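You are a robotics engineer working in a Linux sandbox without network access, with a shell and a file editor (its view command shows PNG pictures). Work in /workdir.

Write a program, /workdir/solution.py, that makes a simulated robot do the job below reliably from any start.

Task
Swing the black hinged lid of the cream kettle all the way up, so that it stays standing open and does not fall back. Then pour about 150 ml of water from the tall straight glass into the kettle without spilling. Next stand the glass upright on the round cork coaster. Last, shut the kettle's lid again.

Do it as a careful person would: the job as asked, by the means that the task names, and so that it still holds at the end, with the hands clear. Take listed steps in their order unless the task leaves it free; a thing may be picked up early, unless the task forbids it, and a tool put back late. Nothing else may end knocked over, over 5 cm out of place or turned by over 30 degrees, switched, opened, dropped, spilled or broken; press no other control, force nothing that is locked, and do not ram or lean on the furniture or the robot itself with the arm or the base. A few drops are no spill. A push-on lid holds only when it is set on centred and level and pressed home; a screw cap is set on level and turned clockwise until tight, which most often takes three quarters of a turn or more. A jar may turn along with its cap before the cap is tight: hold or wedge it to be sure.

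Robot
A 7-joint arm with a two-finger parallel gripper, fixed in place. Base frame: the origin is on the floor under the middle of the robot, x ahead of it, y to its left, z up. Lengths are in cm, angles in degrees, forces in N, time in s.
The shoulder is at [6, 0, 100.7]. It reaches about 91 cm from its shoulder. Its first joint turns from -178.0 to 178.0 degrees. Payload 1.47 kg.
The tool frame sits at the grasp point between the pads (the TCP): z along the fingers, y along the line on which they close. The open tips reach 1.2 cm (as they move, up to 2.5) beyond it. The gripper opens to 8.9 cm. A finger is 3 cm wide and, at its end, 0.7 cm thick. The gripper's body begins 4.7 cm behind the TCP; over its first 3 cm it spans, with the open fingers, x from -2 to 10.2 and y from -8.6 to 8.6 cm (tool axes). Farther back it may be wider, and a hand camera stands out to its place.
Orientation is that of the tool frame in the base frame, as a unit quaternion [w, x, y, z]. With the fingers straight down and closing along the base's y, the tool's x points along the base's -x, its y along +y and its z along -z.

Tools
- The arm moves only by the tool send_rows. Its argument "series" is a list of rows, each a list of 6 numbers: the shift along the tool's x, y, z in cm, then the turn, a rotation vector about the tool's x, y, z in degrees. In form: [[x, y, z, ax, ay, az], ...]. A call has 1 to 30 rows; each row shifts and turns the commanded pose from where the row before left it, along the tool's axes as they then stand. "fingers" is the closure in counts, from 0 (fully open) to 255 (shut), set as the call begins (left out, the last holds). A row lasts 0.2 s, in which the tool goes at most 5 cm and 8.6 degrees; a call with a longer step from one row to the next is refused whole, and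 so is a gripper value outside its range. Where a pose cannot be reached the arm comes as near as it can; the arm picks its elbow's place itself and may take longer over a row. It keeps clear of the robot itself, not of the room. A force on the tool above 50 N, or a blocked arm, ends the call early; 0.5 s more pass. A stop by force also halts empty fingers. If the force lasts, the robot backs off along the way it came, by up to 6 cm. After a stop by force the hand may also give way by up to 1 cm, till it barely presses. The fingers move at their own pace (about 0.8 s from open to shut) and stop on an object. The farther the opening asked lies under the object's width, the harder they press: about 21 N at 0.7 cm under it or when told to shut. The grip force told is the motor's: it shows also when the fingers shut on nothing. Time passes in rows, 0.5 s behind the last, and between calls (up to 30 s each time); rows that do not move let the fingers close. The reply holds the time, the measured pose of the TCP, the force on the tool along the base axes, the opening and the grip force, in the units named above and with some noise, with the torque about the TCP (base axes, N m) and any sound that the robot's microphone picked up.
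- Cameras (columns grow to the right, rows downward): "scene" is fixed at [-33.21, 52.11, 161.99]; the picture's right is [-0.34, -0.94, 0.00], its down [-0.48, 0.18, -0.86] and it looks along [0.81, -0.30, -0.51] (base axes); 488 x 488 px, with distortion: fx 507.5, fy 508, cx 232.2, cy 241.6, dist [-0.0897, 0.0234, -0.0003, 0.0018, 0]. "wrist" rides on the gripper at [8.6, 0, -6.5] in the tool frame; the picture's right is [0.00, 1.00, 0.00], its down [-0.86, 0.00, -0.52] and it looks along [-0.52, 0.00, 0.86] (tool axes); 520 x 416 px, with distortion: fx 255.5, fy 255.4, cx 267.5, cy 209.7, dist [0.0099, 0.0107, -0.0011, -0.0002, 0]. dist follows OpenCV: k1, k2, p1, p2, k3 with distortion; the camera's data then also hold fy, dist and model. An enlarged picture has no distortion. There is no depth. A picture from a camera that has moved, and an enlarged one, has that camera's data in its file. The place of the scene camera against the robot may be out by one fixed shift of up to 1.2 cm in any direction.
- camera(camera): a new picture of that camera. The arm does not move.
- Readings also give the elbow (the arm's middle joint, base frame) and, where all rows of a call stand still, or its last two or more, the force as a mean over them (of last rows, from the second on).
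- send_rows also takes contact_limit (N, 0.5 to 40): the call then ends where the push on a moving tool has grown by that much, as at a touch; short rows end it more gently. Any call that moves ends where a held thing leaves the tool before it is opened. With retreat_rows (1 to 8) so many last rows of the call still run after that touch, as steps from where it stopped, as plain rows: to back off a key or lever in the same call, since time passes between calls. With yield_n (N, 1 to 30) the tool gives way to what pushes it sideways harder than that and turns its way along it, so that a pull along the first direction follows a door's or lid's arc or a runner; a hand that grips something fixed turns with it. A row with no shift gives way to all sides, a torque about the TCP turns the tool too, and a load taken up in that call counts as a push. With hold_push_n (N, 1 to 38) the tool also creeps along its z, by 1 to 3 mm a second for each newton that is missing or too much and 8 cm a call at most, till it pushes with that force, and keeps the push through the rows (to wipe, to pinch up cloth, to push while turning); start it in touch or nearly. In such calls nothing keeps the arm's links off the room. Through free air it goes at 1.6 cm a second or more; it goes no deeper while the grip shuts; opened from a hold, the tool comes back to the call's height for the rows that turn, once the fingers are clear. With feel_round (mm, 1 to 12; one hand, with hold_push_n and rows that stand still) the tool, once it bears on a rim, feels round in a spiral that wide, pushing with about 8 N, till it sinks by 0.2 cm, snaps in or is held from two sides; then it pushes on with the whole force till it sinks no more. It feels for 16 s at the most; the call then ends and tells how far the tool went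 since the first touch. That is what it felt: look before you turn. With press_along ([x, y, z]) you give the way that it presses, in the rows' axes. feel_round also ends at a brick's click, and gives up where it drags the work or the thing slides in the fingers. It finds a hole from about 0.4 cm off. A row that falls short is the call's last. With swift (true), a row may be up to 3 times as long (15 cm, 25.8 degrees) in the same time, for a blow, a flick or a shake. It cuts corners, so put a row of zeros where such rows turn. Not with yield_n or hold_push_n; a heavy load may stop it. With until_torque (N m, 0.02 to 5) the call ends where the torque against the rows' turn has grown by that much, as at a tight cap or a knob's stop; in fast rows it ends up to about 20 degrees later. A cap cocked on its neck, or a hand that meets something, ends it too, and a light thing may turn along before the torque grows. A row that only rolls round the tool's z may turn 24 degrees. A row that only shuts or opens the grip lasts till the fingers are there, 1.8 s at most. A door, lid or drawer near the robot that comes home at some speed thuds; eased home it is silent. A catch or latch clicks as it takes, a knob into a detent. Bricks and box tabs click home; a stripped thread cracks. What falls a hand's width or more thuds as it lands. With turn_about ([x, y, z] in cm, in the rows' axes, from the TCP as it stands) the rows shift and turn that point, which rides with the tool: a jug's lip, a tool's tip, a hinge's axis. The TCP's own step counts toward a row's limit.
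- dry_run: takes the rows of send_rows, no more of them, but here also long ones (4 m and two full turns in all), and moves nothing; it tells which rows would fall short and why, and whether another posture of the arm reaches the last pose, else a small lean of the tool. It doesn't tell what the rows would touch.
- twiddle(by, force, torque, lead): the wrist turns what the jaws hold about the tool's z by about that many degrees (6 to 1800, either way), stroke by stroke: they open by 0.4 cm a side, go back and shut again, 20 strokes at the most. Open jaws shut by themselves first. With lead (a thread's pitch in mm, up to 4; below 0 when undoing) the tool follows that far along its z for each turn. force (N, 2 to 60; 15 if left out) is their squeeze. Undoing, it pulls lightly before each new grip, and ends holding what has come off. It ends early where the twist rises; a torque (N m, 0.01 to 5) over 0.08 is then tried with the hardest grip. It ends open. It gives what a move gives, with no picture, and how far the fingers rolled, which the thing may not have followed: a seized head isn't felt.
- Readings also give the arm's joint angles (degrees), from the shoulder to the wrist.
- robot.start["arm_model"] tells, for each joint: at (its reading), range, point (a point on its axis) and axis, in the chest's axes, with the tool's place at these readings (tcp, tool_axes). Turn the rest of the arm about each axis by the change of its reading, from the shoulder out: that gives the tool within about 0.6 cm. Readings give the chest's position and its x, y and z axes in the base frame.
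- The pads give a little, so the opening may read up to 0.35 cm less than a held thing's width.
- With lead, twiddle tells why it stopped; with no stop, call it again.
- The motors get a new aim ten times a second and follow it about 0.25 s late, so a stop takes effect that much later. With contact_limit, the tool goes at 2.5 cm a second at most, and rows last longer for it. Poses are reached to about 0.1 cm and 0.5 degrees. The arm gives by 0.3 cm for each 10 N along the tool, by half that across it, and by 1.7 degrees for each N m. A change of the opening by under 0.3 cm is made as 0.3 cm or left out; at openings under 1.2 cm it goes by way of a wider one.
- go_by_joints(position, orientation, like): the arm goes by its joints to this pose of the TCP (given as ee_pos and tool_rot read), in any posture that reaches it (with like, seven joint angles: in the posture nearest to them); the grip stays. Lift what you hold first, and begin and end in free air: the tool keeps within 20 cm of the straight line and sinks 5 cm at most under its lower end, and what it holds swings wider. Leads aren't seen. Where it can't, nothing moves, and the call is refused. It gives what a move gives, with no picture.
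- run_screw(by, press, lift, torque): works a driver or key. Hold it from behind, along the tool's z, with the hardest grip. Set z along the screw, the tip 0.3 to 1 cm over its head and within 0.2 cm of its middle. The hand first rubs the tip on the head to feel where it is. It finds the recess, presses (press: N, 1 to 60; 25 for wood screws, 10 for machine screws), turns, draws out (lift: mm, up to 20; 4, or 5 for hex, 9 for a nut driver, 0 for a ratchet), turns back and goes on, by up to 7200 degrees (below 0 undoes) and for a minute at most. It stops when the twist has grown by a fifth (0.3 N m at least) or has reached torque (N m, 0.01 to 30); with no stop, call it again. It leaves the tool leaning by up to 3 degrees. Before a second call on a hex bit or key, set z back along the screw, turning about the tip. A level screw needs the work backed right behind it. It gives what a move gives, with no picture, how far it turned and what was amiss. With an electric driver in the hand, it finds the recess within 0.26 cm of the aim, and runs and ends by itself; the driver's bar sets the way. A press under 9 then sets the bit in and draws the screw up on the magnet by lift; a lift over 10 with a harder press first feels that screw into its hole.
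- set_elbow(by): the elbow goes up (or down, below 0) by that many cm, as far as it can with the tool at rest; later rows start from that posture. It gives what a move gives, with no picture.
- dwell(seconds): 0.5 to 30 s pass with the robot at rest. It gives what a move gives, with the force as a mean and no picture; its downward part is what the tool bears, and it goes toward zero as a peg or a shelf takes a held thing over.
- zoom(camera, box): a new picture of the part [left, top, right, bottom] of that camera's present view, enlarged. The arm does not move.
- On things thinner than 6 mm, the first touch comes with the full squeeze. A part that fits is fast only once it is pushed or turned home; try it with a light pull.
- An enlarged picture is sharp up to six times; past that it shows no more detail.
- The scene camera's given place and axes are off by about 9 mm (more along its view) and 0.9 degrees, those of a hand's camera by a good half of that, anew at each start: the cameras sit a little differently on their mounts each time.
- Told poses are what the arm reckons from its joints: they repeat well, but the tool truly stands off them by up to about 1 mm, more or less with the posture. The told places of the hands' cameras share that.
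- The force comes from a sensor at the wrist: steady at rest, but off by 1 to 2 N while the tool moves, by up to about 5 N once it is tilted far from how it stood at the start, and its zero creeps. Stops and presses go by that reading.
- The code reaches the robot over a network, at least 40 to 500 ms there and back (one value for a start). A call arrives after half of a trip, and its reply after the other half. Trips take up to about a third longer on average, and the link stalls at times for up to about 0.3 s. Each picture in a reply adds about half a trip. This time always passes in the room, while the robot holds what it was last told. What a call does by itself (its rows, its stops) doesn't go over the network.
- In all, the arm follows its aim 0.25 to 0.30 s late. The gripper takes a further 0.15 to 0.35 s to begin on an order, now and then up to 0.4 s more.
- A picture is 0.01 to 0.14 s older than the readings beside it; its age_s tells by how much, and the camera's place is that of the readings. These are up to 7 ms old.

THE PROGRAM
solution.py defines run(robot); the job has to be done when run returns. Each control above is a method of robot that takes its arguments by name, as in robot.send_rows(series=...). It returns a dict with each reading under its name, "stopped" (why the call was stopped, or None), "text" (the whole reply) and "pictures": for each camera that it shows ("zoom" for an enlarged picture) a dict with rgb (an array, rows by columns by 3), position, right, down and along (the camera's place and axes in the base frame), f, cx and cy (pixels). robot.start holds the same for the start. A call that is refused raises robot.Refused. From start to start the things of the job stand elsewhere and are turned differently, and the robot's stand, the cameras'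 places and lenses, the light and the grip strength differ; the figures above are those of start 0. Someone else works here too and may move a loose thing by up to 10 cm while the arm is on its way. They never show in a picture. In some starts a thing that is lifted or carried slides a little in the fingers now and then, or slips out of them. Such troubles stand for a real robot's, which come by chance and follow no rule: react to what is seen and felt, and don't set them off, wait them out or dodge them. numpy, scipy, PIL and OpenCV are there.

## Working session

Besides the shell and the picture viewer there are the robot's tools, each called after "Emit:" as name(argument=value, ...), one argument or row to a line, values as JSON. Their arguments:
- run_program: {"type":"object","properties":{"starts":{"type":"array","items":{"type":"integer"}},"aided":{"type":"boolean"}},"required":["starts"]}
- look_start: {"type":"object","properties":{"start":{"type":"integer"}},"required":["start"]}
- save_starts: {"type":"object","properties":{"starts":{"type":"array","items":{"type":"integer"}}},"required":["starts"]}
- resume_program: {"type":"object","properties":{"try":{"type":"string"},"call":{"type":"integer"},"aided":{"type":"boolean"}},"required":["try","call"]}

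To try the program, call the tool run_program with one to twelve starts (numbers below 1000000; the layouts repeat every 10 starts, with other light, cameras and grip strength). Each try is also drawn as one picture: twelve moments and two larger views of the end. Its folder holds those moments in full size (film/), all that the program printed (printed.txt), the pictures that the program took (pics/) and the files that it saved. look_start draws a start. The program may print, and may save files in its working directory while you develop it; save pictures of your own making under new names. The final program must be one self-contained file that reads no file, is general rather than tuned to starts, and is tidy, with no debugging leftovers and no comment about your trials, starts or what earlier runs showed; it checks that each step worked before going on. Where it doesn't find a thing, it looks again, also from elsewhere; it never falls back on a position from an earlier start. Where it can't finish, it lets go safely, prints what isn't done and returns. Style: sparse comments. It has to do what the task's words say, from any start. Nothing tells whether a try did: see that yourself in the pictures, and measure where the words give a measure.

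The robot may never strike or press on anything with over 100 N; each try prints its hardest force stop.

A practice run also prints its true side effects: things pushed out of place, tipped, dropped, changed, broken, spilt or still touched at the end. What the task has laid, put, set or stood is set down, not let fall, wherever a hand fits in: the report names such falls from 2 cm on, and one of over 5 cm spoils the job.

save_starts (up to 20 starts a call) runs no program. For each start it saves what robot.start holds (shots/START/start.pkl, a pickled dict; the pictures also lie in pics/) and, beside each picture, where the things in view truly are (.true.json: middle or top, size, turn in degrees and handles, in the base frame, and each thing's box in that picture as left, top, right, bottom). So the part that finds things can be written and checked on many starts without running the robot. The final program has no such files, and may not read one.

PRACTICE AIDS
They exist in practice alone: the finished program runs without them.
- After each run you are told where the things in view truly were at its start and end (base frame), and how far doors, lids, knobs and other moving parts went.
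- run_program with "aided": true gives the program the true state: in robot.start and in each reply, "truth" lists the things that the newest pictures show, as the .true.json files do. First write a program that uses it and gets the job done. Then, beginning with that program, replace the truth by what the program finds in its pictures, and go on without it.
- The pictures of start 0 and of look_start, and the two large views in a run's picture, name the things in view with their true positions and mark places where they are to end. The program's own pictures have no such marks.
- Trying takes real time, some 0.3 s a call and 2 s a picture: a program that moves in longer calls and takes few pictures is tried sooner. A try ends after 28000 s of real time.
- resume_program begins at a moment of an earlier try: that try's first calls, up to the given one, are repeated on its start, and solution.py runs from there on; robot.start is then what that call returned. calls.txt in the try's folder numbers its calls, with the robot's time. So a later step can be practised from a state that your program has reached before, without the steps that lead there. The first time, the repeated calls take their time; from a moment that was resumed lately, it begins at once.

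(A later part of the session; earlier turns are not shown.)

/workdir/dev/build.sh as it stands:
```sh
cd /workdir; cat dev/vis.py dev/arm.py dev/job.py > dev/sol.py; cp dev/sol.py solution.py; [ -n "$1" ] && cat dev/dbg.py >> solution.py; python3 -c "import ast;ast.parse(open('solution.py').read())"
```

```bash
cd /workdir; sh dev/build.sh; wc -l solution.py; awk 'length>120' solution.py | wc -l; grep -n -i -E "dbg|inject|start [0-9]|trial|pickle|open\(" solution.py; cat solution.py | sed -n 1,420p
```

```text
1041 solution.py
0
"""Opens the kettle, pours 150 ml into it from the tall glass, stands the glass on the coaster, shuts the lid."""
import cv2
import numpy as np
from scipy.optimize import brentq, least_squares
from scipy.spatial.transform import Rotation as Rot

TARGET_ML = 150.
UP = np.array([0., 0., 1.])

# The robot: shoulder, hand camera, the hand as balls (x, y, z, radius), its mast and base as cylinders.
SHOULDER = np.array([6., 0., 0.])
CAM_AT = np.array([8.6, 0., -6.5])
CAM_AXES = np.array([[0, -.857, -.516], [1, 0, 0], [0, -.516, .857]])
HAND = np.array([[0, 0, -24.7, 5], [0, 0, -17, 5], [0, 0, -10, 5.7], [-5.5, 0, -10, 2.7], [8.6, 0, -6.5, 1.8],
                 [0, 6.6, -6, 2.2], [0, -6.6, -6, 2.2], [0, 5, 0, 1.8], [0, -5, 0, 1.8]])
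OWN_BODY = [[-6, 16, 2.5, 200], [6, 0, 6.3, 107]]
OPEN = 8.89

# Sizes of things. The kettle's axes start on the worktop under its middle, with x towards the handle.
USUAL_WORKTOP = 91.
LID_Z, LID_R, LID_SWING = 21.3, 5.9, 82.
MOUTH_Z, MOUTH_R = 21.05, 5.5
KNOB, HINGE, KNOB_WIDTH = np.array([-1.3, 0, 23.8]), np.array([6.17, 0, 21.5]), 2.4
HANDLE = np.array([[7.7, 0, 19.45], [8.4, 0, 19.5], [9.1, 0, 19.5], [9.9, 0, 19.4], [10.7, 0, 19.], [11.4, 0, 18.4],
                   [11.9, 0, 17.5], [12.2, 0, 16.3], [12.3, 0, 15.], [12.35, 0, 13.5], [12.4, 0, 12.]])
HANDLE_R = 1.17
COASTER_R, COASTER_H = 5., .6
GLASS_H, GLASS_R, BORE_R, BORE_DEPTH = 15., 3.17, 2.9, 13.8
GOBLET_H, GOBLET_RIM_R, GOBLET_R = 17., 3.15, 4.3
EMPTY_GLASS_N, ML_PER_N = 2.8, 102.

GRIP_HEIGHT, GRIP_PITCH, CARRY_HEIGHT = 8., 20., 12.5
WATER_BOX = [130, 160, 410, 400]


def turn(rotvec):
    return cv2.Rodrigues(np.asarray(rotvec, float))[0]


def frame(z, x_hint):
    y = np.cross(z, x_hint)
    y = y / np.linalg.norm(y)
    return np.column_stack([np.cross(y, z), y, z])


def blur(img, sigma):
    return cv2.GaussianBlur(img, (0, 0), sigma)


def circle(radius, n):
    a = np.arange(n) * 2 * np.pi / n
    return radius * np.column_stack([np.cos(a), np.sin(a), np.zeros(n)])


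class View:
    """One picture with its camera model; mount is the camera's error (shift, turn) in its own axes."""

    def __init__(self, pic, mount=np.zeros(6), opening=None):
        self.rgb = np.asarray(pic['rgb'], np.float32)
        self.grey = self.rgb.mean(2)
        self.f = np.array([pic['f'], pic.get('fy', pic['f'])], float)
        self.c = np.array([pic['cx'], pic['cy']], float) - 0.5
        self.dist = np.array(pic.get('dist', np.zeros(5)), float)
        u, _, vt = np.linalg.svd(np.column_stack([pic['right'], pic['down'], pic['along']]))
        self.told = np.array(pic['position'], float), u @ vt
        self.correct(np.zeros(6))
        self.free = np.ones(self.grey.shape, np.float32)
        if opening is not None:
            self.mask_fingers(opening)
        self.correct(mount)

    def correct(self, mount):
        pos, axes = self.told
        self.pos, self.axes = pos + axes @ mount[:3], axes @ turn(np.radians(mount[3:]))

    def mask_fingers(self, opening):
        gap, tip = opening / 2 - .6, 3.2 - 1.3 * (opening / 8.9) ** 2
        for side in (-1, 1):
            tool = np.array([[x, side * y, z] for x in (-2., 2.1)
                             for y, z in ((gap, tip), (gap + 2, tip), (gap - .5, -5), (gap + 6, -5))])
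            uv = self.project(self.pos + (tool - CAM_AT) @ CAM_AXES @ self.axes.T)
            cv2.fillConvexPoly(self.free, cv2.convexHull(uv.astype(np.int32)), 0)

    def keep_only(self, outline):
        inside = np.zeros_like(self.free)
        self.free *= cv2.fillConvexPoly(inside, cv2.convexHull(self.project(outline).astype(np.int32)), 1)

    def project(self, points):
        cam = (points - self.pos) @ self.axes
        xy = np.clip(cam[..., :2] / np.maximum(cam[..., 2:], 1e-3), -2, 2)
        x, y = xy[..., 0], xy[..., 1]
        k1, k2, p1, p2, k3 = self.dist
        r2 = x * x + y * y
        k = 1 + r2 * (k1 + r2 * (k2 + r2 * k3))
        bent = np.stack([x * k + 2 * p1 * x * y + p2 * (r2 + 2 * x * x),
                         y * k + 2 * p2 * x * y + p1 * (r2 + 2 * y * y)], -1)
        return np.where(cam[..., 2:] > 1e-3, bent * self.f + self.c, -1e3)

    def sample(self, img, points):
        """The picture's values at 3D points, and where these are in sight."""
        uv = self.project(points).astype(np.float32)
        flat = uv.reshape(-1, uv.shape[-2], 2)
        values = cv2.remap(img, flat, None, cv2.INTER_LINEAR, borderMode=cv2.BORDER_REPLICATE)
        seen = cv2.remap(self.free, flat, None, cv2.INTER_LINEAR) > .99
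        return values.reshape(uv.shape[:-1] + img.shape[2:]), seen.reshape(uv.shape[:-1])


def grid(centre, half, step):
    s = np.arange(-half, half + step / 2, step)
    x, y = np.meshgrid(s, s)
    return centre + np.stack([x, y, 0 * x], -1)


def grain(view, plane):
    """Fine texture of a picture laid onto a level plane."""
    img, seen = view.sample(np.log(blur(view.grey, .6) + 10), plane)
    return np.clip(blur(img, 1) - blur(img, 5), -.08, .08), seen


def match_grain(a, b, reach, half=14):
    """Places (column, row) that show the same texture in two top views, each with a 2x2 weight."""
    found = []
    edge = half + reach
    whole = cv2.erode((a[1] & b[1]).astype(np.uint8), np.ones((2 * half + 9,) * 2, np.uint8))
    for y in range(edge, len(whole) - edge, half):
        for x in range(edge, len(whole) - edge, half):
            if not whole[y, x]:
                continue
            fit = cv2.matchTemplate(b[0][y - edge:y + edge + 1, x - edge:x + edge + 1],
                                    a[0][y - half:y + half + 1, x - half:x + half + 1], cv2.TM_CCOEFF_NORMED)
            _, best, _, (i, j) = cv2.minMaxLoc(fit)
            if best < .6 or not (0 < i < 2 * reach and 0 < j < 2 * reach):
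                continue
            n = fit[j - 1:j + 2, i - 1:i + 2].astype(float)
            xy = (n[0, 2] + n[2, 0] - n[0, 0] - n[2, 2]) / 4
            bend = np.array([[2 * best - n[1, 0] - n[1, 2], xy], [xy, 2 * best - n[0, 1] - n[2, 1]]])
            if np.linalg.eigvalsh(bend)[0] > .01:
                peak = np.linalg.solve(bend, [(n[1, 2] - n[1, 0]) / 2, (n[2, 1] - n[0, 1]) / 2])
                weight = np.linalg.cholesky(bend / (1.05 - best)).T
                found.append(([x, y], np.array([x + i - reach, y + j - reach]) + peak, weight))
    return found


def calibrate(views, centre, step=.18):
    """The hand camera's mount error and the worktop's height, such that all views agree on its grain."""
    x = np.r_[np.zeros(6), centre[2]]
    prior, spread = x.copy(), np.array([.4, .4, .4, .5, .5, .5, 1.])
    for reach, scales in ((14, (4, 1.5)), (6, (1.5, .6)), (3, (.5,))):
        plane = grid(np.r_[centre[:2], x[6]], 30, step)
        tops = [grain(v, plane) for v in views]
        pairs = []
        for i, a in enumerate(views):
            for j, b in enumerate(views[:i]):
                found = match_grain(tops[i], tops[j], reach)
                if len(found) > 3:
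                    pa, pb, weight = map(np.array, zip(*found))
                    rays = [(plane[0, 0] + step * np.c_[p, np.zeros(len(p))] - v.pos) @ v.axes
                            for p, v in ((pa, a), (pb, b))]
                    pairs.append((a, b, rays, weight))
        if not pairs:
            return x[:6], x[6], 0

        def misfit(x):
            for v in views:
                v.correct(x[:6])
            out = []
            for a, b, rays, weight in pairs:
                hits = []
                for v, ray in zip((a, b), rays):
                    ray = ray @ v.axes.T
                    hits.append(v.pos[:2] + ray[:, :2] * (x[6] - v.pos[2]) / ray[:, 2:])
                out.append(np.einsum('nij,nj->ni', weight, hits[0] - hits[1]) / step)
            return np.concatenate(out)

        for scale in scales:
            for _ in range(4):
                trust = 1 / (1 + (misfit(x) ** 2).sum(1, keepdims=True) / scale ** 2)
                x = least_squares(lambda x: np.r_[(misfit(x) * trust).ravel(), (x - prior) / spread], x, max_nfev=3).x
        agree = int((np.linalg.norm(misfit(x), axis=1) < .5).sum())
    return x[:6], x[6], agree


def peaks(score, count, gap):
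    """The highest places of a map as (score, row, column), at least gap cells from each other."""
    score, out = score.astype(np.float32), []
    for _ in range(count):
        _, best, _, (i, j) = cv2.minMaxLoc(score)
        out.append((best, j, i))
        cv2.circle(score, (i, j), gap, -1e3, -1)
    return out


def best_place(plane, score, centre, reach):
    score = score * (np.abs(plane - centre)[..., :2].max(2) <= reach)
    return score.max(), plane.reshape(-1, 3)[score.argmax()]


def kettle_guesses(view, centre, top):
    """Places where a dark disc at lid height stands free on a light body."""
    plane = grid(np.r_[centre[:2], top + LID_Z], 85, 1.)
    light = np.log(blur(view.grey, 1) + 10)
    towards = (view.pos - plane) * [1, 1, 0]
    towards /= np.linalg.norm(towards, axis=2, keepdims=True) + 1e-6
    across = np.cross(UP, towards)
    lid = [view.sample(light, plane + d) for d in np.r_[circle(1.8, 4), circle(3.9, 10)]]
    around = [view.sample(light, plane + d)[0] for d in circle(8.2, 14)]
    body = [view.sample(light, plane + (6 + .075 * drop) * (np.cos(a) * towards + np.sin(a) * across) - drop * UP)[0]
            for a in (-.7, -.25, .25, .7) for drop in (3, 7, 11, 15)]
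    dark = np.quantile([v for v, _ in lid], .8, axis=0)
    score = np.minimum(np.quantile(around, .3, axis=0) - dark, .6) + np.quantile(body, .3, axis=0) - dark
    score[np.mean([s for _, s in lid], axis=0) < .9] = 0
    return [(s, plane[j, i] - LID_Z * UP) for s, j, i in peaks(blur(score.astype(np.float32), .7), 3, 10) if s > .8]


def handle_outline(view, foot, yaw):
    mid = foot + HANDLE @ rot(UP, yaw).T
    side = np.cross(np.gradient(mid, axis=0), mid - view.pos)
    side /= np.linalg.norm(side, axis=1, keepdims=True)
    return np.r_[mid - HANDLE_R * side, mid + HANDLE_R * side], np.r_[-side, side]


def kettle_outline(view, foot, yaw, opened):
    """Points on the edges of the handle and of the lid or the open mouth, each with its outward direction."""
    out = circle(1, 60)[np.r_[4:22, 39:57]] @ rot(UP, yaw).T
    z, radius = (MOUTH_Z, MOUTH_R) if opened else (LID_Z, LID_R)
    points, normals = handle_outline(view, foot, yaw)
    return np.r_[foot + z * UP + radius * out, points], np.r_[out, normals]


def step_edges(view, img, points, normals, reach):
    """How far along each normal the picture rises most steeply, and how clear that step is (0 to 1)."""
    s = np.linspace(-reach - .3, reach + .3, int(2 * reach / .04) + 16)
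    values, seen = view.sample(img, points[:, None] + s[:, None] * normals[:, None])
    slope = np.gradient(cv2.GaussianBlur(values, (15, 1), 2), axis=1)[:, 7:-7]
    k = slope.argmax(1) + 7
    rows = np.arange(len(k))
    inner, outer = values[rows, k - 7], values[rows, k + 7]
    clear = np.clip((outer - inner) / (outer + inner + 20) * 5, 0, 1)
    return s[k], clear * seen.all(1) * (k > 7) * (k < len(s) - 8), seen.all(1)


def fit_outline(views, foot, yaws, opened):
    def handle_contrast(yaw):
        total = 0
        for v in views:
            p, n = handle_outline(v, foot, yaw)
            (inner, outer), seen = v.sample(np.log(v.grey + 10), np.array([p - HANDLE_R * n, p + .9 * n]))
            total += (np.clip(outer - inner, -.5, .5) * seen.all(0)).sum()
        return total

    x = np.array([foot[0], foot[1], max(yaws, key=handle_contrast), 0.])
    for reach in (1.6, 1.6, .9, .5, .4):
        found = []
        for v in views:
            p, n = kettle_outline(v, np.r_[x[:2], foot[2]], x[2], opened)
            s, clear, seen = step_edges(v, v.grey, p, n, reach)
            found.append((p + s[:, None] * n, n, clear, seen))

        def misfit(x):
            return np.concatenate([((kettle_outline(v, np.r_[x[:2], foot[2]], x[2], opened)[0] - p) * n).sum(1) + x[3]
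                                   for v, (p, n, _, _) in zip(views, found)])

        clear, seen = (np.concatenate([f[k] for f in found]) for k in (2, 3))
        x = least_squares(lambda x: np.r_[misfit(x) * clear, x[3]], x, loss='cauchy', f_scale=reach / 5).x
    good = (np.abs(misfit(x)) < .2) & (clear > .3)
    return np.r_[x[:2], foot[2]], x[2], good.sum() / max(seen.sum(), 45)


def fit_kettle(views, foot, yaws):
    """The kettle's foot point and the direction of its handle, with the share of its outline that fits."""
    return max((fit_outline(views, foot, yaws, opened) for opened in (False, True)), key=lambda fit: fit[2])


def ring_map(view, plane, radius, step):
    """For each place of a level plane: how well a thin dark ring lies round it, and how much of it is in sight."""
    img, seen = view.sample(np.log(view.grey + 10), plane)
    img = blur(img, .7)
    gap = max(.3, 2.4 * np.linalg.norm(view.pos - plane[len(plane) // 2, len(plane) // 2]) / view.f[0]) / step

    def moved(a, d):
        return cv2.warpAffine(a, np.float32([[1, 0, -d[0]], [0, 1, -d[1]]]), a.shape[::-1])

    seen = cv2.erode(seen.astype(np.float32), np.ones((7, 7)))
    total, sight = np.zeros_like(img), np.zeros_like(img)
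    for d in circle(1, 48)[:24]:
        dip = np.clip(np.minimum(moved(img, d * gap), moved(img, -d * gap)) - img, -.04, .16) / .16 * seen
        for end in (-d, d):
            total += moved(dip, end * radius / step) / 48
            sight += moved(seen, end * radius / step) / 48
    return total, sight


def find_ring(views, centre, z, radius, reach):
    """The clearest glass rim at height z as (score, middle); a score of 1 is a clear ring in every view."""
    step = .12 if reach > 15 else .08
    plane = grid(np.r_[centre[:2], z], reach + radius + 1, step)
    fit, sight = np.sum([ring_map(v, plane, radius, step) for v in views], axis=0)
    return best_place(plane, fit / np.maximum(sight, min(.45 * len(views) + .35, 1.7)), centre, reach)


def cork_map(view, plane, step):
    """For each place of the worktop: how much a disc round it looks like cork, and how much of it is in sight."""
    rgb, seen = view.sample(view.rgb, plane)
    log = np.log(rgb + 10)
    warm = blur(log[..., 0] - log[..., 2], 1.5)
    red = blur(log[..., 0] - log[..., 1], 1.5)
    woody = (warm > .25) & (red > .2 * warm) & (red < .65 * warm) & seen
    fine = blur(log[..., 1], .15 / step) - blur(log[..., 1], .45 / step)
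    gy, gx = np.gradient(fine)
    xx, yy, xy = (blur(a, .5 / step) for a in (gx * gx, gy * gy, gx * gy))
    speckle = np.sqrt(np.maximum((xx + yy) / 2 - np.hypot((xx - yy) / 2, xy), 1e-9))
    usual = np.median(speckle[woody]) if woody.any() else 1.
    cork = np.clip(np.log(speckle / usual) - .15, 0, .6) / .6 * woody

    def disc(a, radius):
        kernel = cv2.getStructuringElement(cv2.MORPH_ELLIPSE, (2 * round(radius / step) + 1,) * 2)
        return cv2.filter2D(a.astype(np.float32), -1, kernel / kernel.sum(), borderType=cv2.BORDER_CONSTANT)

    return disc(cork, COASTER_R), disc(seen, COASTER_R)


def find_coaster(views, centre, top, reach, step=.15):
    plane = grid(np.r_[centre[:2], top + COASTER_H], reach + COASTER_R + 2, step)
    fit, sight = np.sum([cork_map(v, plane, step) for v in views], axis=0)
    return best_place(plane, fit / np.maximum(sight, min(.4 * len(views) + .45, 1.7)), centre, reach)


def best_circle(view, img, middles, ring, offsets, rate):
    """Of many middles for a circle, the one at which the picture rates best across its edge."""
    scores = []
    for layer in middles:
        samples = [view.sample(img, layer[:, None] + ring * (1 + d / np.linalg.norm(ring[0]))) for d in offsets]
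        scores.append((rate(*[values for values, _ in samples]) * samples[-1][1]).sum(1))
    return middles.reshape(-1, 3)[np.argmax(scores)]


def fit_circle(view, img, middle, ring, reaches):
    """Refines the middle of a circle that is darker inside than outside; also gives the share of it that fits."""
    out = ring / np.linalg.norm(ring[0])
    for reach in reaches:
        points = middle + ring
        s, clear, seen = step_edges(view, img, points, out, reach)
        edge, uv = view.project(points + s[:, None] * out), view.project(points)
        along = np.roll(uv, 1, 0) - np.roll(uv, -1, 0)
        normal = along[:, ::-1] * [1, -1] / (np.linalg.norm(along, axis=1, keepdims=True) + 1e-6)
        normal *= ((points - view.pos) @ view.axes[:, 2:]) / view.f[0]

        def misfit(middle):
            return ((view.project(middle + ring) - edge) * normal).sum(1)

        middle = least_squares(lambda x: misfit(x) * clear, middle, loss='cauchy', f_scale=reach / 6).x
    return middle, ((np.abs(misfit(middle)) < .05) & (clear > .2)).sum() / max(seen.sum(), 45)


def offsets_along(view, ahead, aside, step):
    """A level patch of shifts along and across the camera's view."""
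    right = view.axes[:, 0]
    return np.array([a * np.cross(UP, right) + b * right for a in np.arange(-ahead, ahead + .01, step)
                     for b in np.arange(-aside, aside + .01, step)])


def find_held_rim(view, near, axis):
    """The middle of the rim of a glass between the fingers."""
    light, ring = np.log(blur(view.grey, 1) + 10), circle(1, 90) @ frame(axis, [1, 0, 0]).T
    middles = near + np.arange(-4, 1.3, .12)[:, None, None] * axis + offsets_along(view, 1.8, .48, .12)
    middle = best_circle(view, light, middles, (GLASS_R - .08) * ring[::2], (-.35, 0, .25),
                         lambda inner, band, outer: np.clip(np.minimum(inner, outer) - band, -.1, .4))
    return fit_circle(view, view.grey, middle, GLASS_R * ring, (.25, .15, .12))[0]


def find_water(view, rim, axis):
    """The middle of the water's surface, seen through the mouth as a disc with a greenish edge."""
    log = np.log(blur(view.rgb, 1.5) + 10)
    red = log[..., 0] - log[..., 1]
    view.keep_only(rim + circle(BORE_R - .1, 40) @ frame(axis, [1, 0, 0]).T)
    middles = rim - np.arange(1, BORE_DEPTH + .3, .15)[:, None, None] * axis + offsets_along(view, 1.5, .5, .1)
    middle = best_circle(view, red, middles, circle(BORE_R, 45), (-.4, -.08, .12),
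                         lambda inner, edge, outer: np.clip(outer - edge, -.05, .07) + np.clip(inner - edge, -.02, .03))
    return fit_circle(view, 100 + 300 * (red - np.median(red)), middle, circle(BORE_R, 90), (.2, .12, .12))


def lid_stands(view, foot, yaw):
    """Whether the place of the raised lid is dark against the wall."""
    disc = np.r_[circle(1.5, 6), circle(3.2, 12)] - [HINGE[0], 0, 0]
    raised = HINGE + disc @ rot(np.array([0., 1, 0]), LID_SWING).T
    lid, _ = view.sample(view.grey, foot + raised @ rot(UP, yaw).T)
    return bool(np.quantile(lid, .6) < .65 * np.quantile(view.grey, .75))


def capacity(tilt):
    """The water (ml) that the glass can hold when it is tipped by this angle."""
    x = (np.arange(200) + .5) / 100 - 1
    depth = np.maximum(BORE_DEPTH - BORE_R * (1 - x) * np.tan(np.radians(tilt)), 0)
    return float((2 * np.sqrt(1 - x * x) * depth).sum() / 100 * BORE_R ** 2)


def tilt_for(volume):
    return brentq(lambda tilt: capacity(tilt) - np.clip(volume, 5, capacity(1)), 0, 89.5)


class Trouble(Exception):
    pass


def heading(az):
    return np.array([np.cos(np.radians(az)), np.sin(np.radians(az)), 0.])


def bearing(point):
    return float(np.degrees(np.arctan2(point[1] - SHOULDER[1], point[0] - SHOULDER[0])))


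def apart(a, b):
    return float(np.linalg.norm((a - b)[:2]))


def rot(axis, degrees):
    return turn(axis * np.radians(degrees))
```

```bash
cd /workdir; cat solution.py | sed -n 421,760p
```

```text
def aim(az, pitch):
    """Tool axes: fingers along a compass heading, pitched down, with the camera on top."""
    level = np.column_stack([UP, np.cross(heading(az), UP), heading(az)])
    return rot(-level[:, 1], pitch) @ level


def counts(opening):
    return int(np.interp(opening, [0, 1.89, 3.67, 5.39, 7.21, OPEN], [255, 200, 150, 100, 50, 0]))


def eased(n):
    t = np.arange(1, n + 1) / n
    return t * t * (3 - 2 * t)


def between(a, b, step=3.5, angle=7.):
    """Poses from a to b, starting and ending gently, at most step cm and angle degrees apart."""
    spin = Rot.from_matrix(a[1].T @ b[1]).as_rotvec()
    n = int(1.5 * max(np.linalg.norm(b[0] - a[0]) / step, np.degrees(np.linalg.norm(spin)) / angle)) + 1
    return [(a[0] + (b[0] - a[0]) * s, a[1] @ turn(spin * s)) for s in eased(n)]


class Kinematics:
    def __init__(self, start):
        model = start['arm_model']
        chest, origin = np.array(start['chest axes'], float).T, np.array(start['chest position'], float)
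        self.zero = np.array(model['at'], float)
        self.low, self.high = np.array(model['range'], float).T
        self.points = np.array(model['point']) @ chest.T + origin
        self.axes = np.array(model['axis']) @ chest.T
        self.tool = chest @ model['tcp'] + origin, chest @ np.array(model['tool_axes']).T

    def forward(self, q):
        R, t, points, axes = np.eye(3), np.zeros(3), np.empty((7, 3)), np.empty((7, 3))
        for i, angle in enumerate(q - self.zero):
            points[i], axes[i] = R @ self.points[i] + t, R @ self.axes[i]
            R = R @ rot(self.axes[i], angle)
            t = points[i] - R @ self.points[i]
        return R @ self.tool[0] + t, R @ self.tool[1], points, axes

    def solve(self, pose, q, settle=0):
        """Joint angles for a pose by small steps from q, or None; the spare freedom keeps the elbow upright."""
        q = np.array(q, float)
        for i in range(settle + 15):
            p, R, points, axes = self.forward(q)
            error = np.r_[(pose[0] - p) / 30, cv2.Rodrigues(pose[1] @ R.T)[0].ravel()]
            if i >= settle and np.abs(error).max() < 3e-3:
                return q
            J = np.vstack([np.cross(axes, p - points).T / 30, axes.T])
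            pull, free = -q * [0, 0, .5, 0, 0, 0, 0] * (i < settle), np.ones(7)
            for _ in range(2):
                inverse = (J * free).T @ np.linalg.inv(J * free @ J.T + 1e-3 * np.eye(6))
                dq = np.degrees(inverse @ error) + pull - inverse @ J @ pull
                free = ~((q <= self.low + 2) & (dq < 0) | (q >= self.high - 2) & (dq > 0))
                if free.all():
                    break
            q = np.clip(q + dq / max(1, np.abs(dq).max() / 20), self.low + 2, self.high - 2)
        return None

    def clearance(self, q, things, top):
        """Least gap from hand and forearm to the worktop and to upright cylinders (x, y, radius, top)."""
        p, R, points, axes = self.forward(q)
        forearm = [[*points[4] - back * axes[4], 5] for back in range(0, 36, 7)]
        balls = np.r_[np.c_[p + HAND[:, :3] @ R.T, HAND[:, 3]], forearm]
        things = np.array(things)
        beside = np.linalg.norm(balls[:, None, :2] - things[:, :2], axis=2) - things[:, 2]
        gaps = np.hypot(np.maximum(beside, 0), np.maximum(balls[:, 2:3] - things[:, 3], 0))
        return (np.minimum(gaps.min(1), balls[:, 2] - top) - balls[:, 3]).min()

    def path(self, q, stops):
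        """Joint angles along straight moves through some poses; empty if one is out of reach."""
        path = [q]
        for pose in stops:
            for step in between(self.forward(path[-1])[:2], pose, 6, 15):
                path.append(self.solve(step, path[-1]))
                if path[-1] is None:
                    return []
        return path

    def margin(self, path, things, top):
        return min((min(self.clearance(q, things, top), np.minimum(q - self.low, self.high - q).min() / 3 + 1)
                    for q in path), default=-np.inf)

    def route(self, q, goal, things, top):
        """Joint angles to go through: the goal alone, or a detour first where that is clearly less tight."""
        def room(via):
            return self.margin(np.r_[np.linspace(q, via, 8), np.linspace(via, goal, 8)], things, top)

        middle = (q + goal) / 2
        direct = room(middle)
        if direct < 3:
            via = max(middle + np.r_[30 * np.eye(7)[:4], -30 * np.eye(7)[:4]], key=room)
            if room(via) > direct + 1:
                return [via, goal]
        return [goal]


class Arm:
    def __init__(self, robot):
        self.robot, self.kin = robot, Kinematics(robot.start)
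        self.read(robot.start)

    def read(self, reply):
        w, x, y, z = reply['tool_rot']
        self.p, self.R = np.array(reply['ee_pos'], float), Rot.from_quat([x, y, z, w]).as_matrix()
        self.q, self.width = np.array(reply['joint angles'], float), reply['width']
        return reply

    def rows(self, poses):
        poses = [(self.p, self.R)] + poses
        return [[*map(float, R.T @ (to - p)), *map(float, Rot.from_matrix(R.T @ Q).as_rotvec(degrees=True))]
                for (p, R), (to, Q) in zip(poses, poses[1:])]

    def reaches(self, stops):
        return 'every row is in reach' in self.robot.dry_run(series=self.rows(stops))['text']

    def follow(self, poses, **options):
        """Runs through the poses; False if the arm was stopped or fell short."""
        for i in range(0, len(poses), 30):
            part = poses[i:i + 30]
            try:
                reply = self.read(self.robot.send_rows(series=self.rows(part), **options))
            except self.robot.Refused:
                self.rest()
                return False
            if reply['stopped'] or np.linalg.norm(self.p - part[-1][0]) > 1.2:
                return False
        return True

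    def move(self, pose, step=3.5, angle=7., **options):
        if not self.follow(between((self.p, self.R), pose, step, angle), **options):
            raise Trouble('the arm was stopped on its way')

    def grip(self, opening):
        self.read(self.robot.send_rows(series=[[0.] * 6] * 5, fingers=counts(opening)))
        return self.width

    def rest(self, seconds=.5):
        """Waits and reads the arm anew; returns the load on the tool."""
        return -self.read(self.robot.dwell(seconds=seconds))['mean force'][2]

    def posture(self, pose):
        """Joint angles with the elbow up and the wrist untwisted, or None."""
        return self.kin.solve(pose, [bearing(pose[0] - 25 * pose[1][:, 2]), 10, 0, 100, 0, 0, 0], 30)

    def by_joints(self, goal):
        """Goes to these joint angles in strides short enough for the arm to keep its posture."""
        for q in np.linspace(self.q, goal, int(np.abs(goal - self.q).max() / 30) + 2)[1:]:
            p, R = self.kin.forward(q)[:2]
            x, y, z, w = map(float, Rot.from_matrix(R).as_quat())
            try:
                reply = self.robot.go_by_joints(position=p.tolist(), orientation=[w, x, y, z], like=q.tolist())
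            except self.robot.Refused:
                self.rest()
                reply = self.robot.send_rows(series=self.rows(between((self.p, self.R), (p, R))[:30]))
            if self.read(reply)['stopped']:
                raise Trouble('the arm was stopped on its way')


class Job:
    STEPS = ['open the lid', 'pour the water', 'stand the glass on the coaster', 'shut the lid']

    def __init__(self, robot):
        self.robot, self.arm = robot, Arm(robot)
        self.mount, self.top = np.zeros(6), USUAL_WORKTOP
        self.kettle = self.yaw = self.glass = self.coaster = self.goblet = self.doubted = None
        self.held = self.grasp_az = self.weighed = self.to_keep = None
        self.done = 0

    def look(self):
        return View(self.robot.camera(camera='wrist')['pictures']['wrist'], self.mount, self.arm.width)

    def zoom(self, box):
        return View(self.robot.zoom(camera='wrist', box=box)['pictures']['zoom'], self.mount)

    def over(self, point, height):
        return np.r_[point[:2], self.top + height]

    def side(self):
        """1 if the kettle's handle is on the right as the robot sees it, else -1."""
        return np.sign(heading(self.yaw + 90) @ (self.kettle - SHOULDER))

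    def facing(self):
        """The heading along the lid's hinge that leads away from the robot."""
        return self.yaw + 90 * self.side()

    def by_kettle(self, to_handle, ahead, height):
        return self.kettle + to_handle * heading(self.yaw) + ahead * heading(self.facing()) + height * UP

    def station(self, height=CARRY_HEIGHT, pitch=GRIP_PITCH):
        """A pose in front of the kettle, pointing straight away from the shoulder."""
        p = self.by_kettle(-6, -16, height)
        return p, aim(bearing(p), pitch)

    def things(self, glass=None):
        """What stands in the arm's way, as upright cylinders."""
        things = ((self.kettle, 7.6, 32), (self.by_kettle(10, 0, 0), 3.5, 21), (self.goblet, GOBLET_R, GOBLET_H),
                  (glass, GLASS_R, GLASS_H))
        return OWN_BODY + [[*p[:2], radius, self.top + height] for p, radius, height in things if p is not None]

    def go(self, goal):
        known = (OWN_BODY, self.top + 24) if self.kettle is None else (self.things(self.glass), self.top)
        for q in self.arm.kin.route(self.arm.q, goal, *known):
            self.arm.by_joints(q)

    def travel(self, pose):
        q = self.arm.posture(pose)
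        if q is None:
            raise Trouble('a place to look from is out of reach')
        self.go(q)

    # Finding things

    def spot_kettle(self):
        scene = View(self.robot.start['pictures']['scene'])
        hints = [bearing(p) for _, p in kettle_guesses(scene, SHOULDER, self.top) if 45 < apart(p, SHOULDER) < 85]
        yaws = np.arange(0, 360, 4) if self.yaw is None else self.yaw + np.arange(-45, 46, 3)
        for az in hints + [45, 0, 90, -45, -90]:
            self.travel((self.over(SHOULDER + 42 * heading(az), 41), aim(az, 40)))
            view = self.look()
            for score, guess in kettle_guesses(view, SHOULDER, self.top):
                foot, yaw, quality = fit_kettle([view], guess, yaws)
                if score * quality > .5 and apart(foot, SHOULDER) < 85:
                    self.kettle, self.yaw = foot, yaw
                    return
        raise Trouble('the kettle is nowhere to be seen')

    def survey(self):
        """Pictures of the worktop in front of the kettle, from several sides."""
        az, views = bearing(self.kettle), []
        for side, out, height, turned, pitch, roll in (
                (0, 43, 40, 0, 60, 0), (0, 43, 40, 0, 60, 65), (0, 43, 40, 0, 60, -65), (-16, 47, 35, 20, 35, 0),
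                (20, 47, 35, -15, 35, 0), (0, 42, 31, 0, 28, 0), (0, 28, 36, 0, 55, 0)):
            pose = self.over(SHOULDER + out * heading(az + side), height), aim(az + turned, pitch) @ rot(UP, roll)
            q = self.arm.posture(pose)
            if q is not None and self.arm.kin.clearance(q, self.things(), self.top) > 2:
                self.go(q)
                views.append(self.look())
        return views

    def get_bearings(self):
        self.spot_kettle()
        views = self.survey()
        mount, top, agree = calibrate(views, self.by_kettle(0, -20, 0))
        if agree < 40:
            raise Trouble('the pictures of the worktop do not agree')
        self.mount, self.top = mount, top
        foot, yaw, quality = fit_kettle(views, self.over(self.kettle, 0), self.yaw + np.arange(-15, 16, 3))
        if quality < .45:
            raise Trouble('the kettle cannot be made out')
        self.kettle, self.yaw = foot, yaw
        self.find_loose_things(views)

    def find_loose_things(self, views):
        middle = self.by_kettle(0, -25, 0)
        score, rim = find_ring(views, middle, self.top + GOBLET_H - .1, GOBLET_RIM_R, 32)
        self.goblet = self.over(rim, 0) if score > .35 else None
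        self.coaster = self.see_coaster(views, middle, 32)
        self.glass = self.see_glass(views, middle, 32, .25)

    def see_coaster(self, views, near, reach):
        score, middle = find_coaster(views, near, self.top, reach)
        expected = self.coaster is not None and apart(middle, self.coaster) < 2
        return middle if score > (.55 if expected else .8) else None

    def see_glass(self, views, near, reach, least):
        """The glass's foot point, on the worktop or on the coaster, or None."""
        score, rim = find_ring(views, near, self.top + GLASS_H - .1, GLASS_R - .12, reach)
        base = 0
        if self.coaster is not None:
            raised = find_ring(views, self.coaster, self.top + COASTER_H + GLASS_H - .1, GLASS_R - .12, COASTER_R)
            if apart(raised[1], self.coaster) < COASTER_R and raised[0] > .7 * score:
                (score, rim), base = raised, COASTER_H
        return self.over(rim, base) if score > least else None

    def search(self, what):
        if getattr(self, what) is None:
            self.find_loose_things(self.survey())
        if getattr(self, what) is None:
            raise Trouble(f'the {what} is nowhere to be seen')
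        return getattr(self, what)

    def check_kettle(self, view, opened):
        foot, _, quality = fit_outline([view], self.kettle, [self.yaw], opened)
        if quality < .4 or apart(foot, self.kettle) > 1:
            raise Trouble('the kettle is not where it was')

    # The lid

    def knob_pose(self, angle, back=0.):
        """The hand's pose on the knob with the lid raised by this angle, or drawn back from there."""
        R = aim(self.facing(), 45)
        knob, hinge = (self.kettle + rot(UP, self.yaw) @ p for p in (KNOB, HINGE))
        p = knob - UP - R @ [-1.5, 0, 2.45] + back * (UP - .6 * heading(self.facing()))
        swing = rot(heading(self.yaw + 90), angle)
        return hinge + swing @ (p - hinge), swing @ R

    def lid_is_up(self):
        self.travel(self.station(30))
        view = self.look()
        opened = lid_stands(view, self.kettle, self.yaw)
        self.check_kettle(view, opened)
        return opened

    def swing_lid(self, start, end):
        arm, away = self.arm, -heading(self.facing())
        p, R = self.knob_pose(start, 6)
        q = arm.posture(self.knob_pose(0, 6))
        path = [] if q is None else arm.kin.path(q, [(p + 3 * UP + 6 * away, R)])
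        if not path:
            raise Trouble('the lid is out of reach')
        self.go(path[-1])
        arm.move((p, R), fingers=counts(4))
        try:
            if start == 0:
                self.check_kettle(self.look(), False)
            arm.move(self.knob_pose(start, 2.5))
            arm.move(self.knob_pose(start), .7, contact_limit=5)
            if abs(arm.grip(0) - KNOB_WIDTH) > .5:
                raise Trouble('the fingers missed the knob')
            if not arm.follow([self.knob_pose(start + (end - start) * s) for s in eased(30)], contact_limit=15):
                raise Trouble('the lid did not swing all the way')
        finally:
            arm.grip(3.7)
            arm.move((arm.p - 5 * arm.R[:, 2], arm.R), 1.5)
            arm.move((arm.p + 5 * UP + 6 * away, arm.R), fingers=0)

    def open_lid(self):
        if not self.lid_is_up():
            self.swing_lid(0, LID_SWING)
            if not self.lid_is_up():
                raise Trouble('the lid does not stay open')

    def shut_lid(self):
        self.swing_lid(LID_SWING if self.lid_is_up() else 0, -1)
        if self.lid_is_up():
            raise Trouble('the lid does not shut')

    # Taking the glass
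```

```bash
cd /workdir; cat solution.py | sed -n '761,$p'; cat dev/data.py; ls
```

```text
    def approach(self, foot, az):
        """Poses to look down on a glass, to wait in front of it, to hold it and to carry it."""
        p, R = foot + GRIP_HEIGHT * UP, aim(az, GRIP_PITCH)
        hover = p - 6 * heading(az) + 15 * UP, aim(az, 50)
        return hover, (p - 9 * R[:, 2], R), (p, R), (self.over(p, CARRY_HEIGHT), R)

    def plan_grasp(self):
        """Headings to take the glass along, each with the joint angles to start from, the safest first."""
        kin, options = self.arm.kin, []
        for offset in range(-70, 71, 10):
            az, side = bearing(self.glass) + offset, np.clip(offset / 25, -1, 1)
            hover, ready, grasp, lifted = self.approach(self.glass, az)
            q = kin.solve(ready, [bearing(ready[0] - 25 * heading(az)), 10, 0, 140, -70 * side, -60, 30 * side], 20)
            rise = [] if q is None else kin.path(q, [hover])
            if rise:
                way = rise + list(np.linspace(self.arm.q, rise[-1], 10))
                carry = kin.path(q, [grasp, lifted, self.station()])
                margin = min(kin.margin(way, self.things(self.glass), self.top),
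                             kin.margin(carry, self.things(), self.top))
                options.append((min(margin, 3) - abs(offset - 25) / 100, az, rise[-1]))
        return [option[1:] for option in sorted(options, key=lambda option: -option[0]) if option[0] > -1.5]

    def hover_over_glass(self):
        """Goes above the glass, following it if it stands elsewhere by now; returns the heading to take it along."""
        for _ in range(4):
            planned = self.search('glass')
            for az, q in self.plan_grasp()[:4]:
                self.go(q)
                if self.arm.reaches([*self.approach(planned, az)[1:], self.station()]):
                    break
            else:
                raise Trouble('the glass is out of reach')
            self.glass = self.see_glass([self.look()], planned, 13, .5)
            if self.glass is not None and apart(self.glass, planned) < 2:
                return az
        raise Trouble('the glass is not where it was')

    def take_glass(self):
        arm = self.arm
        self.grasp_az = self.hover_over_glass()
        _, ready, grasp, lifted = self.approach(self.glass, self.grasp_az)
        arm.move(ready, fingers=0)
        if self.doubted is None or apart(self.doubted, self.glass) > 1:
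            score, rim = find_ring([self.look()], self.glass, self.glass[2] + GLASS_H - .1, GLASS_R - .12, 2.5)
            if score < .25 or apart(rim, self.glass) > 1.2:
                self.doubted = self.glass
                raise Trouble('the glass is not where it was')
        arm.follow(between((arm.p, arm.R), grasp, 1), contact_limit=4)
        if np.linalg.norm(arm.p - grasp[0]) > .8:
            raise Trouble('something is in the way of the fingers')
        tare = arm.rest(1)
        if abs(arm.grip(0) - 2 * GLASS_R) > .7:
            raise Trouble('the fingers missed the glass')
        self.held = arm.R.T @ (self.glass + GLASS_H * UP - arm.p) * [1, 0, 1], arm.R.T @ UP
        arm.move(lifted, .8)
        self.weighed = (arm.rest(1.5) - tare - EMPTY_GLASS_N) * ML_PER_N

    def has_glass(self):
        return self.held is not None and abs(self.arm.width - 2 * GLASS_R) < .7

    def glass_in_hand(self):
        """The middle of the held glass's rim and the glass's axis."""
        return self.arm.p + self.arm.R @ self.held[0], self.arm.R @ self.held[1]

    def note_grip(self, view):
        """Notes where the glass sits in the fingers."""
        arm = self.arm
        if not self.has_glass():
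            raise Trouble('the glass slipped out of the fingers')
        near, axis = self.glass_in_hand()
        rim = find_held_rim(view, near, axis)
        if np.linalg.norm(rim - near) > 4.5:
            raise Trouble('the glass cannot be made out between the fingers')
        self.held = arm.R.T @ (rim - arm.p) * [1, 0, 1], self.held[1]

    def read_level(self):
        """The water (ml) in the upright glass, or None if that is unclear; also notes if the glass has turned."""
        self.arm.rest(1.5)
        self.note_grip(self.look())
        rim, axis = self.glass_in_hand()
        water, quality = find_water(self.zoom(WATER_BOX), rim, axis)
        depth = np.linalg.norm(rim - water)
        if quality > .6 and np.linalg.norm(rim - water - depth * axis) > .35:
            self.held = self.held[0], self.arm.R.T @ (rim - water) / depth * [1, 0, 1]
        return np.pi * BORE_R ** 2 * (BORE_DEPTH - depth) if quality > .45 else None

    # Pouring

    def tipped(self, roll, spare=0.):
        """The level hand, rolled towards the handle, with the lip as low over the mouth as glass and fingers allow."""
        height = np.interp(roll, [0, 20, 30, 40, 50, 60, 70, 80, 90], [18.5, 17.5, 15, 12, 10, 8.3, 7, 5.7, 4.4])
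        lip = self.by_kettle(np.interp(roll, [0, 40], [-4.5, -2.7]), -.4, LID_Z + height + spare)
        az = self.facing() + 12 * self.side()
        R = rot(heading(az), roll * self.side()) @ aim(az, 0)
        return lip - GLASS_R * self.side() * R[:, 1] - R @ self.held[0], R

    def roll_for(self, volume):
        """The hand's roll at which the glass can hold just this much."""
        return np.degrees(np.arccos(min(np.cos(np.radians(tilt_for(volume))) / self.held[1][0], 1)))

    def check_seat(self):
        rim, axis = self.held
        if abs(rim @ axis - GLASS_H + GRIP_HEIGHT) > 1.5 or abs(np.degrees(np.arcsin(-axis[2])) - GRIP_PITCH) > 8:
            raise Trouble('the glass has slid in the fingers')

    def tip_glass(self, water, to_hold):
        """Tips the glass over the kettle, slowly once the water runs; returns what it could hold at the lowest."""
        arm = self.arm
        self.check_seat()
        arm.move(self.station(24, 0), 2, 2.5)
        view = self.look()
        self.note_grip(view)
        self.check_seat()
        if not lid_stands(view, self.kettle, self.yaw):
            raise Trouble('the lid is not open')
        self.check_kettle(view, True)
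        arm.move(self.station(33, 0), 2)
        arm.move(self.tipped(0), 2)
        last = self.roll_for(to_hold)
        first = min(self.roll_for(water), last) - 3
        arm.follow([self.tipped(roll) for roll in np.r_[first * eased(30), np.arange(first, last, .5), [last] * 15]])
        tilt = np.degrees(np.arccos(min(self.glass_in_hand()[1][2], 1)))
        self.return_to_station()
        return capacity(tilt)

    def return_to_station(self):
        """Rights the glass along the way it was tipped and brings it down in front of the kettle."""
        arm = self.arm
        for _ in range(2):
            roll = np.degrees(np.arctan2(abs(arm.R[2, 1]), arm.R[2, 0]))
            if roll > 5:
                arm.follow([self.tipped(roll * (1 - s), 1.5 * s) for s in np.sin(np.linspace(0, np.pi / 2, 46)[1:])])
        if arm.p[2] > self.top + 26:
            arm.move(self.station(33, 0), 2)
            arm.move(self.station(24, 0), 2)
        arm.move(self.station(), 2, 2.5)

    def pour(self):
        """The tilt decides how much stays in the glass; the level is read before and after."""
        readings = [self.read_level()]
        self.check_seat()
        self.arm.move(self.station(), 2, 4)
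        readings.append(self.read_level())
        water = min([ml for ml in readings if ml is not None] or [self.weighed], key=lambda ml: abs(ml - self.weighed))
        if self.to_keep is None:
            self.to_keep = max(water - TARGET_ML, 5)
        lagging = 5
        for _ in range(4):
            if water < self.to_keep + 10:
                return
            held_back = self.tip_glass(water, self.to_keep - lagging)
            seen = self.read_level()
            water = min(water, held_back + 4 if seen is None else min(seen, held_back + 25))
            lagging = np.clip(water - held_back - 6, 3, 14)
        if water >= self.to_keep + 10:
            raise Trouble('too little water runs out')

    # Setting the glass down

    def peek(self, az):
        """A pose from which the camera sees the coaster past the held glass."""
        return self.coaster - 8.5 * heading(az) + 15 * UP, aim(az, 50)

    def plan_placing(self):
        kin, options = self.arm.kin, []
        for offset in range(-70, 71, 10):
            az = bearing(self.coaster) + offset
            hover, ready, grasp, lifted = self.approach(self.coaster, az)
            stops = [lifted, self.peek(az), lifted, grasp, ready, hover]
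            margin = kin.margin(kin.path(self.arm.q, stops), self.things(), self.top)
            options.append((min(margin, 3) - abs(offset - 25) / 100, az, stops))
        for margin, az, stops in sorted(options, key=lambda option: -option[0]):
            if margin > -1.5 and self.arm.reaches(stops):
                return az
        raise Trouble('the coaster is out of reach')

    def carry_to_coaster(self):
        """Brings the glass above the coaster, following it if it lies elsewhere by now; returns the hand's heading."""
        for _ in range(3):
            az, planned = self.plan_placing(), self.coaster
            lifted = self.approach(planned, az)[3]
            self.arm.move(lifted, 2, 4)
            self.arm.move(self.peek(az), 2, 4)
            seen = self.see_coaster([self.look()], planned, 13)
            self.arm.move(lifted, 2, 4)
            if seen is None:
                break
            if apart(seen, planned) < 1.5:
                self.coaster = (seen + planned) / 2
                return az
            self.coaster = seen
        raise Trouble('the coaster is not where it was')

    def stand_glass(self, foot, az):
        """Lowers the glass until it stands; a touch that comes early counts only if it is felt twice."""
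        arm = self.arm
        R = aim(az, GRIP_PITCH)
        R = turn(np.cross(R @ self.held[1], UP)) @ R
        p = foot + GLASS_H * UP - R @ self.held[0]
        arm.move((np.r_[p[:2], max(p[2] + 2, min(arm.p[2], self.top + CARRY_HEIGHT))], R), 2, 4)
        self.glass, self.grasp_az = foot, az
        for _ in range(5):
            start = arm.p[2]
            steps = np.arange(start - .25, min(p[2], start) - 2, -.25)
            touched = not arm.follow([(np.r_[p[:2], z], R) for z in steps], contact_limit=2.5)
            if not self.has_glass() or touched and (arm.p[2] < p[2] + .4 or start - arm.p[2] < .3):
                return
        raise Trouble('the glass finds nothing to stand on')

    def back_off(self):
        """Opens the hand, draws it back and up; returns what the camera sees on the way."""
        arm, views = self.arm, []
        self.held = None
        if arm.p[2] < self.top + 20:
            foot = self.over(arm.p if arm.width < OPEN - 1 or self.glass is None else self.glass, 0)
            hover, ready, _, _ = self.approach(foot, bearing(SHOULDER + arm.R[:, 2]))
            arm.grip(OPEN)
            for pose, step in (((np.r_[ready[0][:2], max(ready[0][2], arm.p[2])], arm.R), 1.5), (hover, 3.5)):
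                arm.follow(between((arm.p, arm.R), pose, step))
                views.append(self.look())
        return views

    def on_coaster(self):
        return self.glass is not None and self.coaster is not None and apart(self.glass, self.coaster) < 2.2

    def place_glass(self):
        az = self.carry_to_coaster()
        self.note_grip(self.look())
        self.stand_glass(self.coaster, az)
        views = self.back_off()
        self.glass = self.see_glass(views[1:], self.coaster, 8, .5)
        coaster = self.see_coaster(views, self.coaster, 8)
        if coaster is None or self.glass is None or apart(self.glass, coaster) > 2.5:
            raise Trouble('the glass does not stand on the coaster')

    # The whole job

    def work(self):
        """Takes a fresh look at everything and does what is left to do."""
        self.get_bearings()
        if self.done < 2 or not self.on_coaster():
            self.done = min(self.done, 2)
            self.search('coaster')
            if self.done < 2:
                self.open_lid()
                self.done = 1
            self.take_glass()
            if self.done < 2:
                self.pour()
                self.done = 2
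            self.place_glass()
        self.done = 3
        self.shut_lid()
        self.done = 4

    def let_go(self):
        """Stands a held glass back where it stood and brings the hand into free air."""
        self.arm.rest()
        if self.has_glass():
            if self.arm.p[2] > self.top + 20:
                self.return_to_station()
            self.stand_glass(self.glass, self.grasp_az)
        self.back_off()


def run(robot):
    job, faults = Job(robot), (Trouble, robot.Refused, ValueError, cv2.error)
    for _ in range(8):
        try:
            return job.work()
        except faults as trouble:
            reason = trouble
        for _ in range(3):
            try:
                job.let_go()
                break
            except faults as trouble:
                reason = trouble
        else:
            break
    print(f"Not done: {', '.join(job.STEPS[job.done:])} ({reason})")
import json, glob, pickle, numpy as np
from PIL import Image
def pic(f):
    p=json.load(open(f[:-4]+'.json')); p['rgb']=np.array(Image.open(f).convert('RGB')); return p
def pics(run, kind): return [pic(f) for f in sorted(glob.glob(f'{run}/pics/*_{kind}.png'))]
def truth(s):
    T={}
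    for c in ['scene','wrist']:
        for th in json.load(open(f'shots/{s%10}/pics/000_{c}.true.json'))['things']: T.setdefault(th['name'],th)
    lid=T['kettle lid']; a=np.radians(T['kettle']['yaw']); ex=np.array([np.cos(a),np.sin(a),0]); ey=np.array([-ex[1],ex[0],0])
    c=np.array(lid['centre'])
    return dict(c=c,ex=ex,ey=ey,yaw=T['kettle']['yaw'],glass=np.array(T['tall glass']['centre']),coaster=np.array(T['coaster']['top']),goblet=c+18*ex-15.1*ey,knob=np.array(lid['handles'][0]),pivot=np.array(lid['pivot']))
np.set_printoptions(precision=2, suppress=True, linewidth=200)
def shots(run, by=None):
    meta=pickle.load(open(f'{run}/pics.pkl','rb')); fs=[f for f in sorted(glob.glob(f'{run}/pics/*.png')) if '000_' not in f and 'scene' not in f]
    assert len(fs)==len(meta),(run,len(fs),len(meta))
    return [dict(m,file=f) for m,f in zip(meta,fs) if by is None or m['by']==by]
def runs(*ns): return [r for n in ns for r in sorted(glob.glob(f'runs/{n:03d}_start*'),key=lambda r:int(r.split('start')[1]))]
def view(m):
    import sol
    return sol.View(pic(m['file']),m['mount'],m['width'])
def sheet(ims,cols,out='/tmp/m.png'):
    ims=list(ims)+[np.zeros_like(ims[0])]*(-len(ims)%cols)
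    Image.fromarray(np.vstack([np.hstack(ims[i:i+cols]) for i in range(0,len(ims),cols)]).astype(np.uint8)).save(out)
dev
pics
runs
shots
solution.py
start0
```

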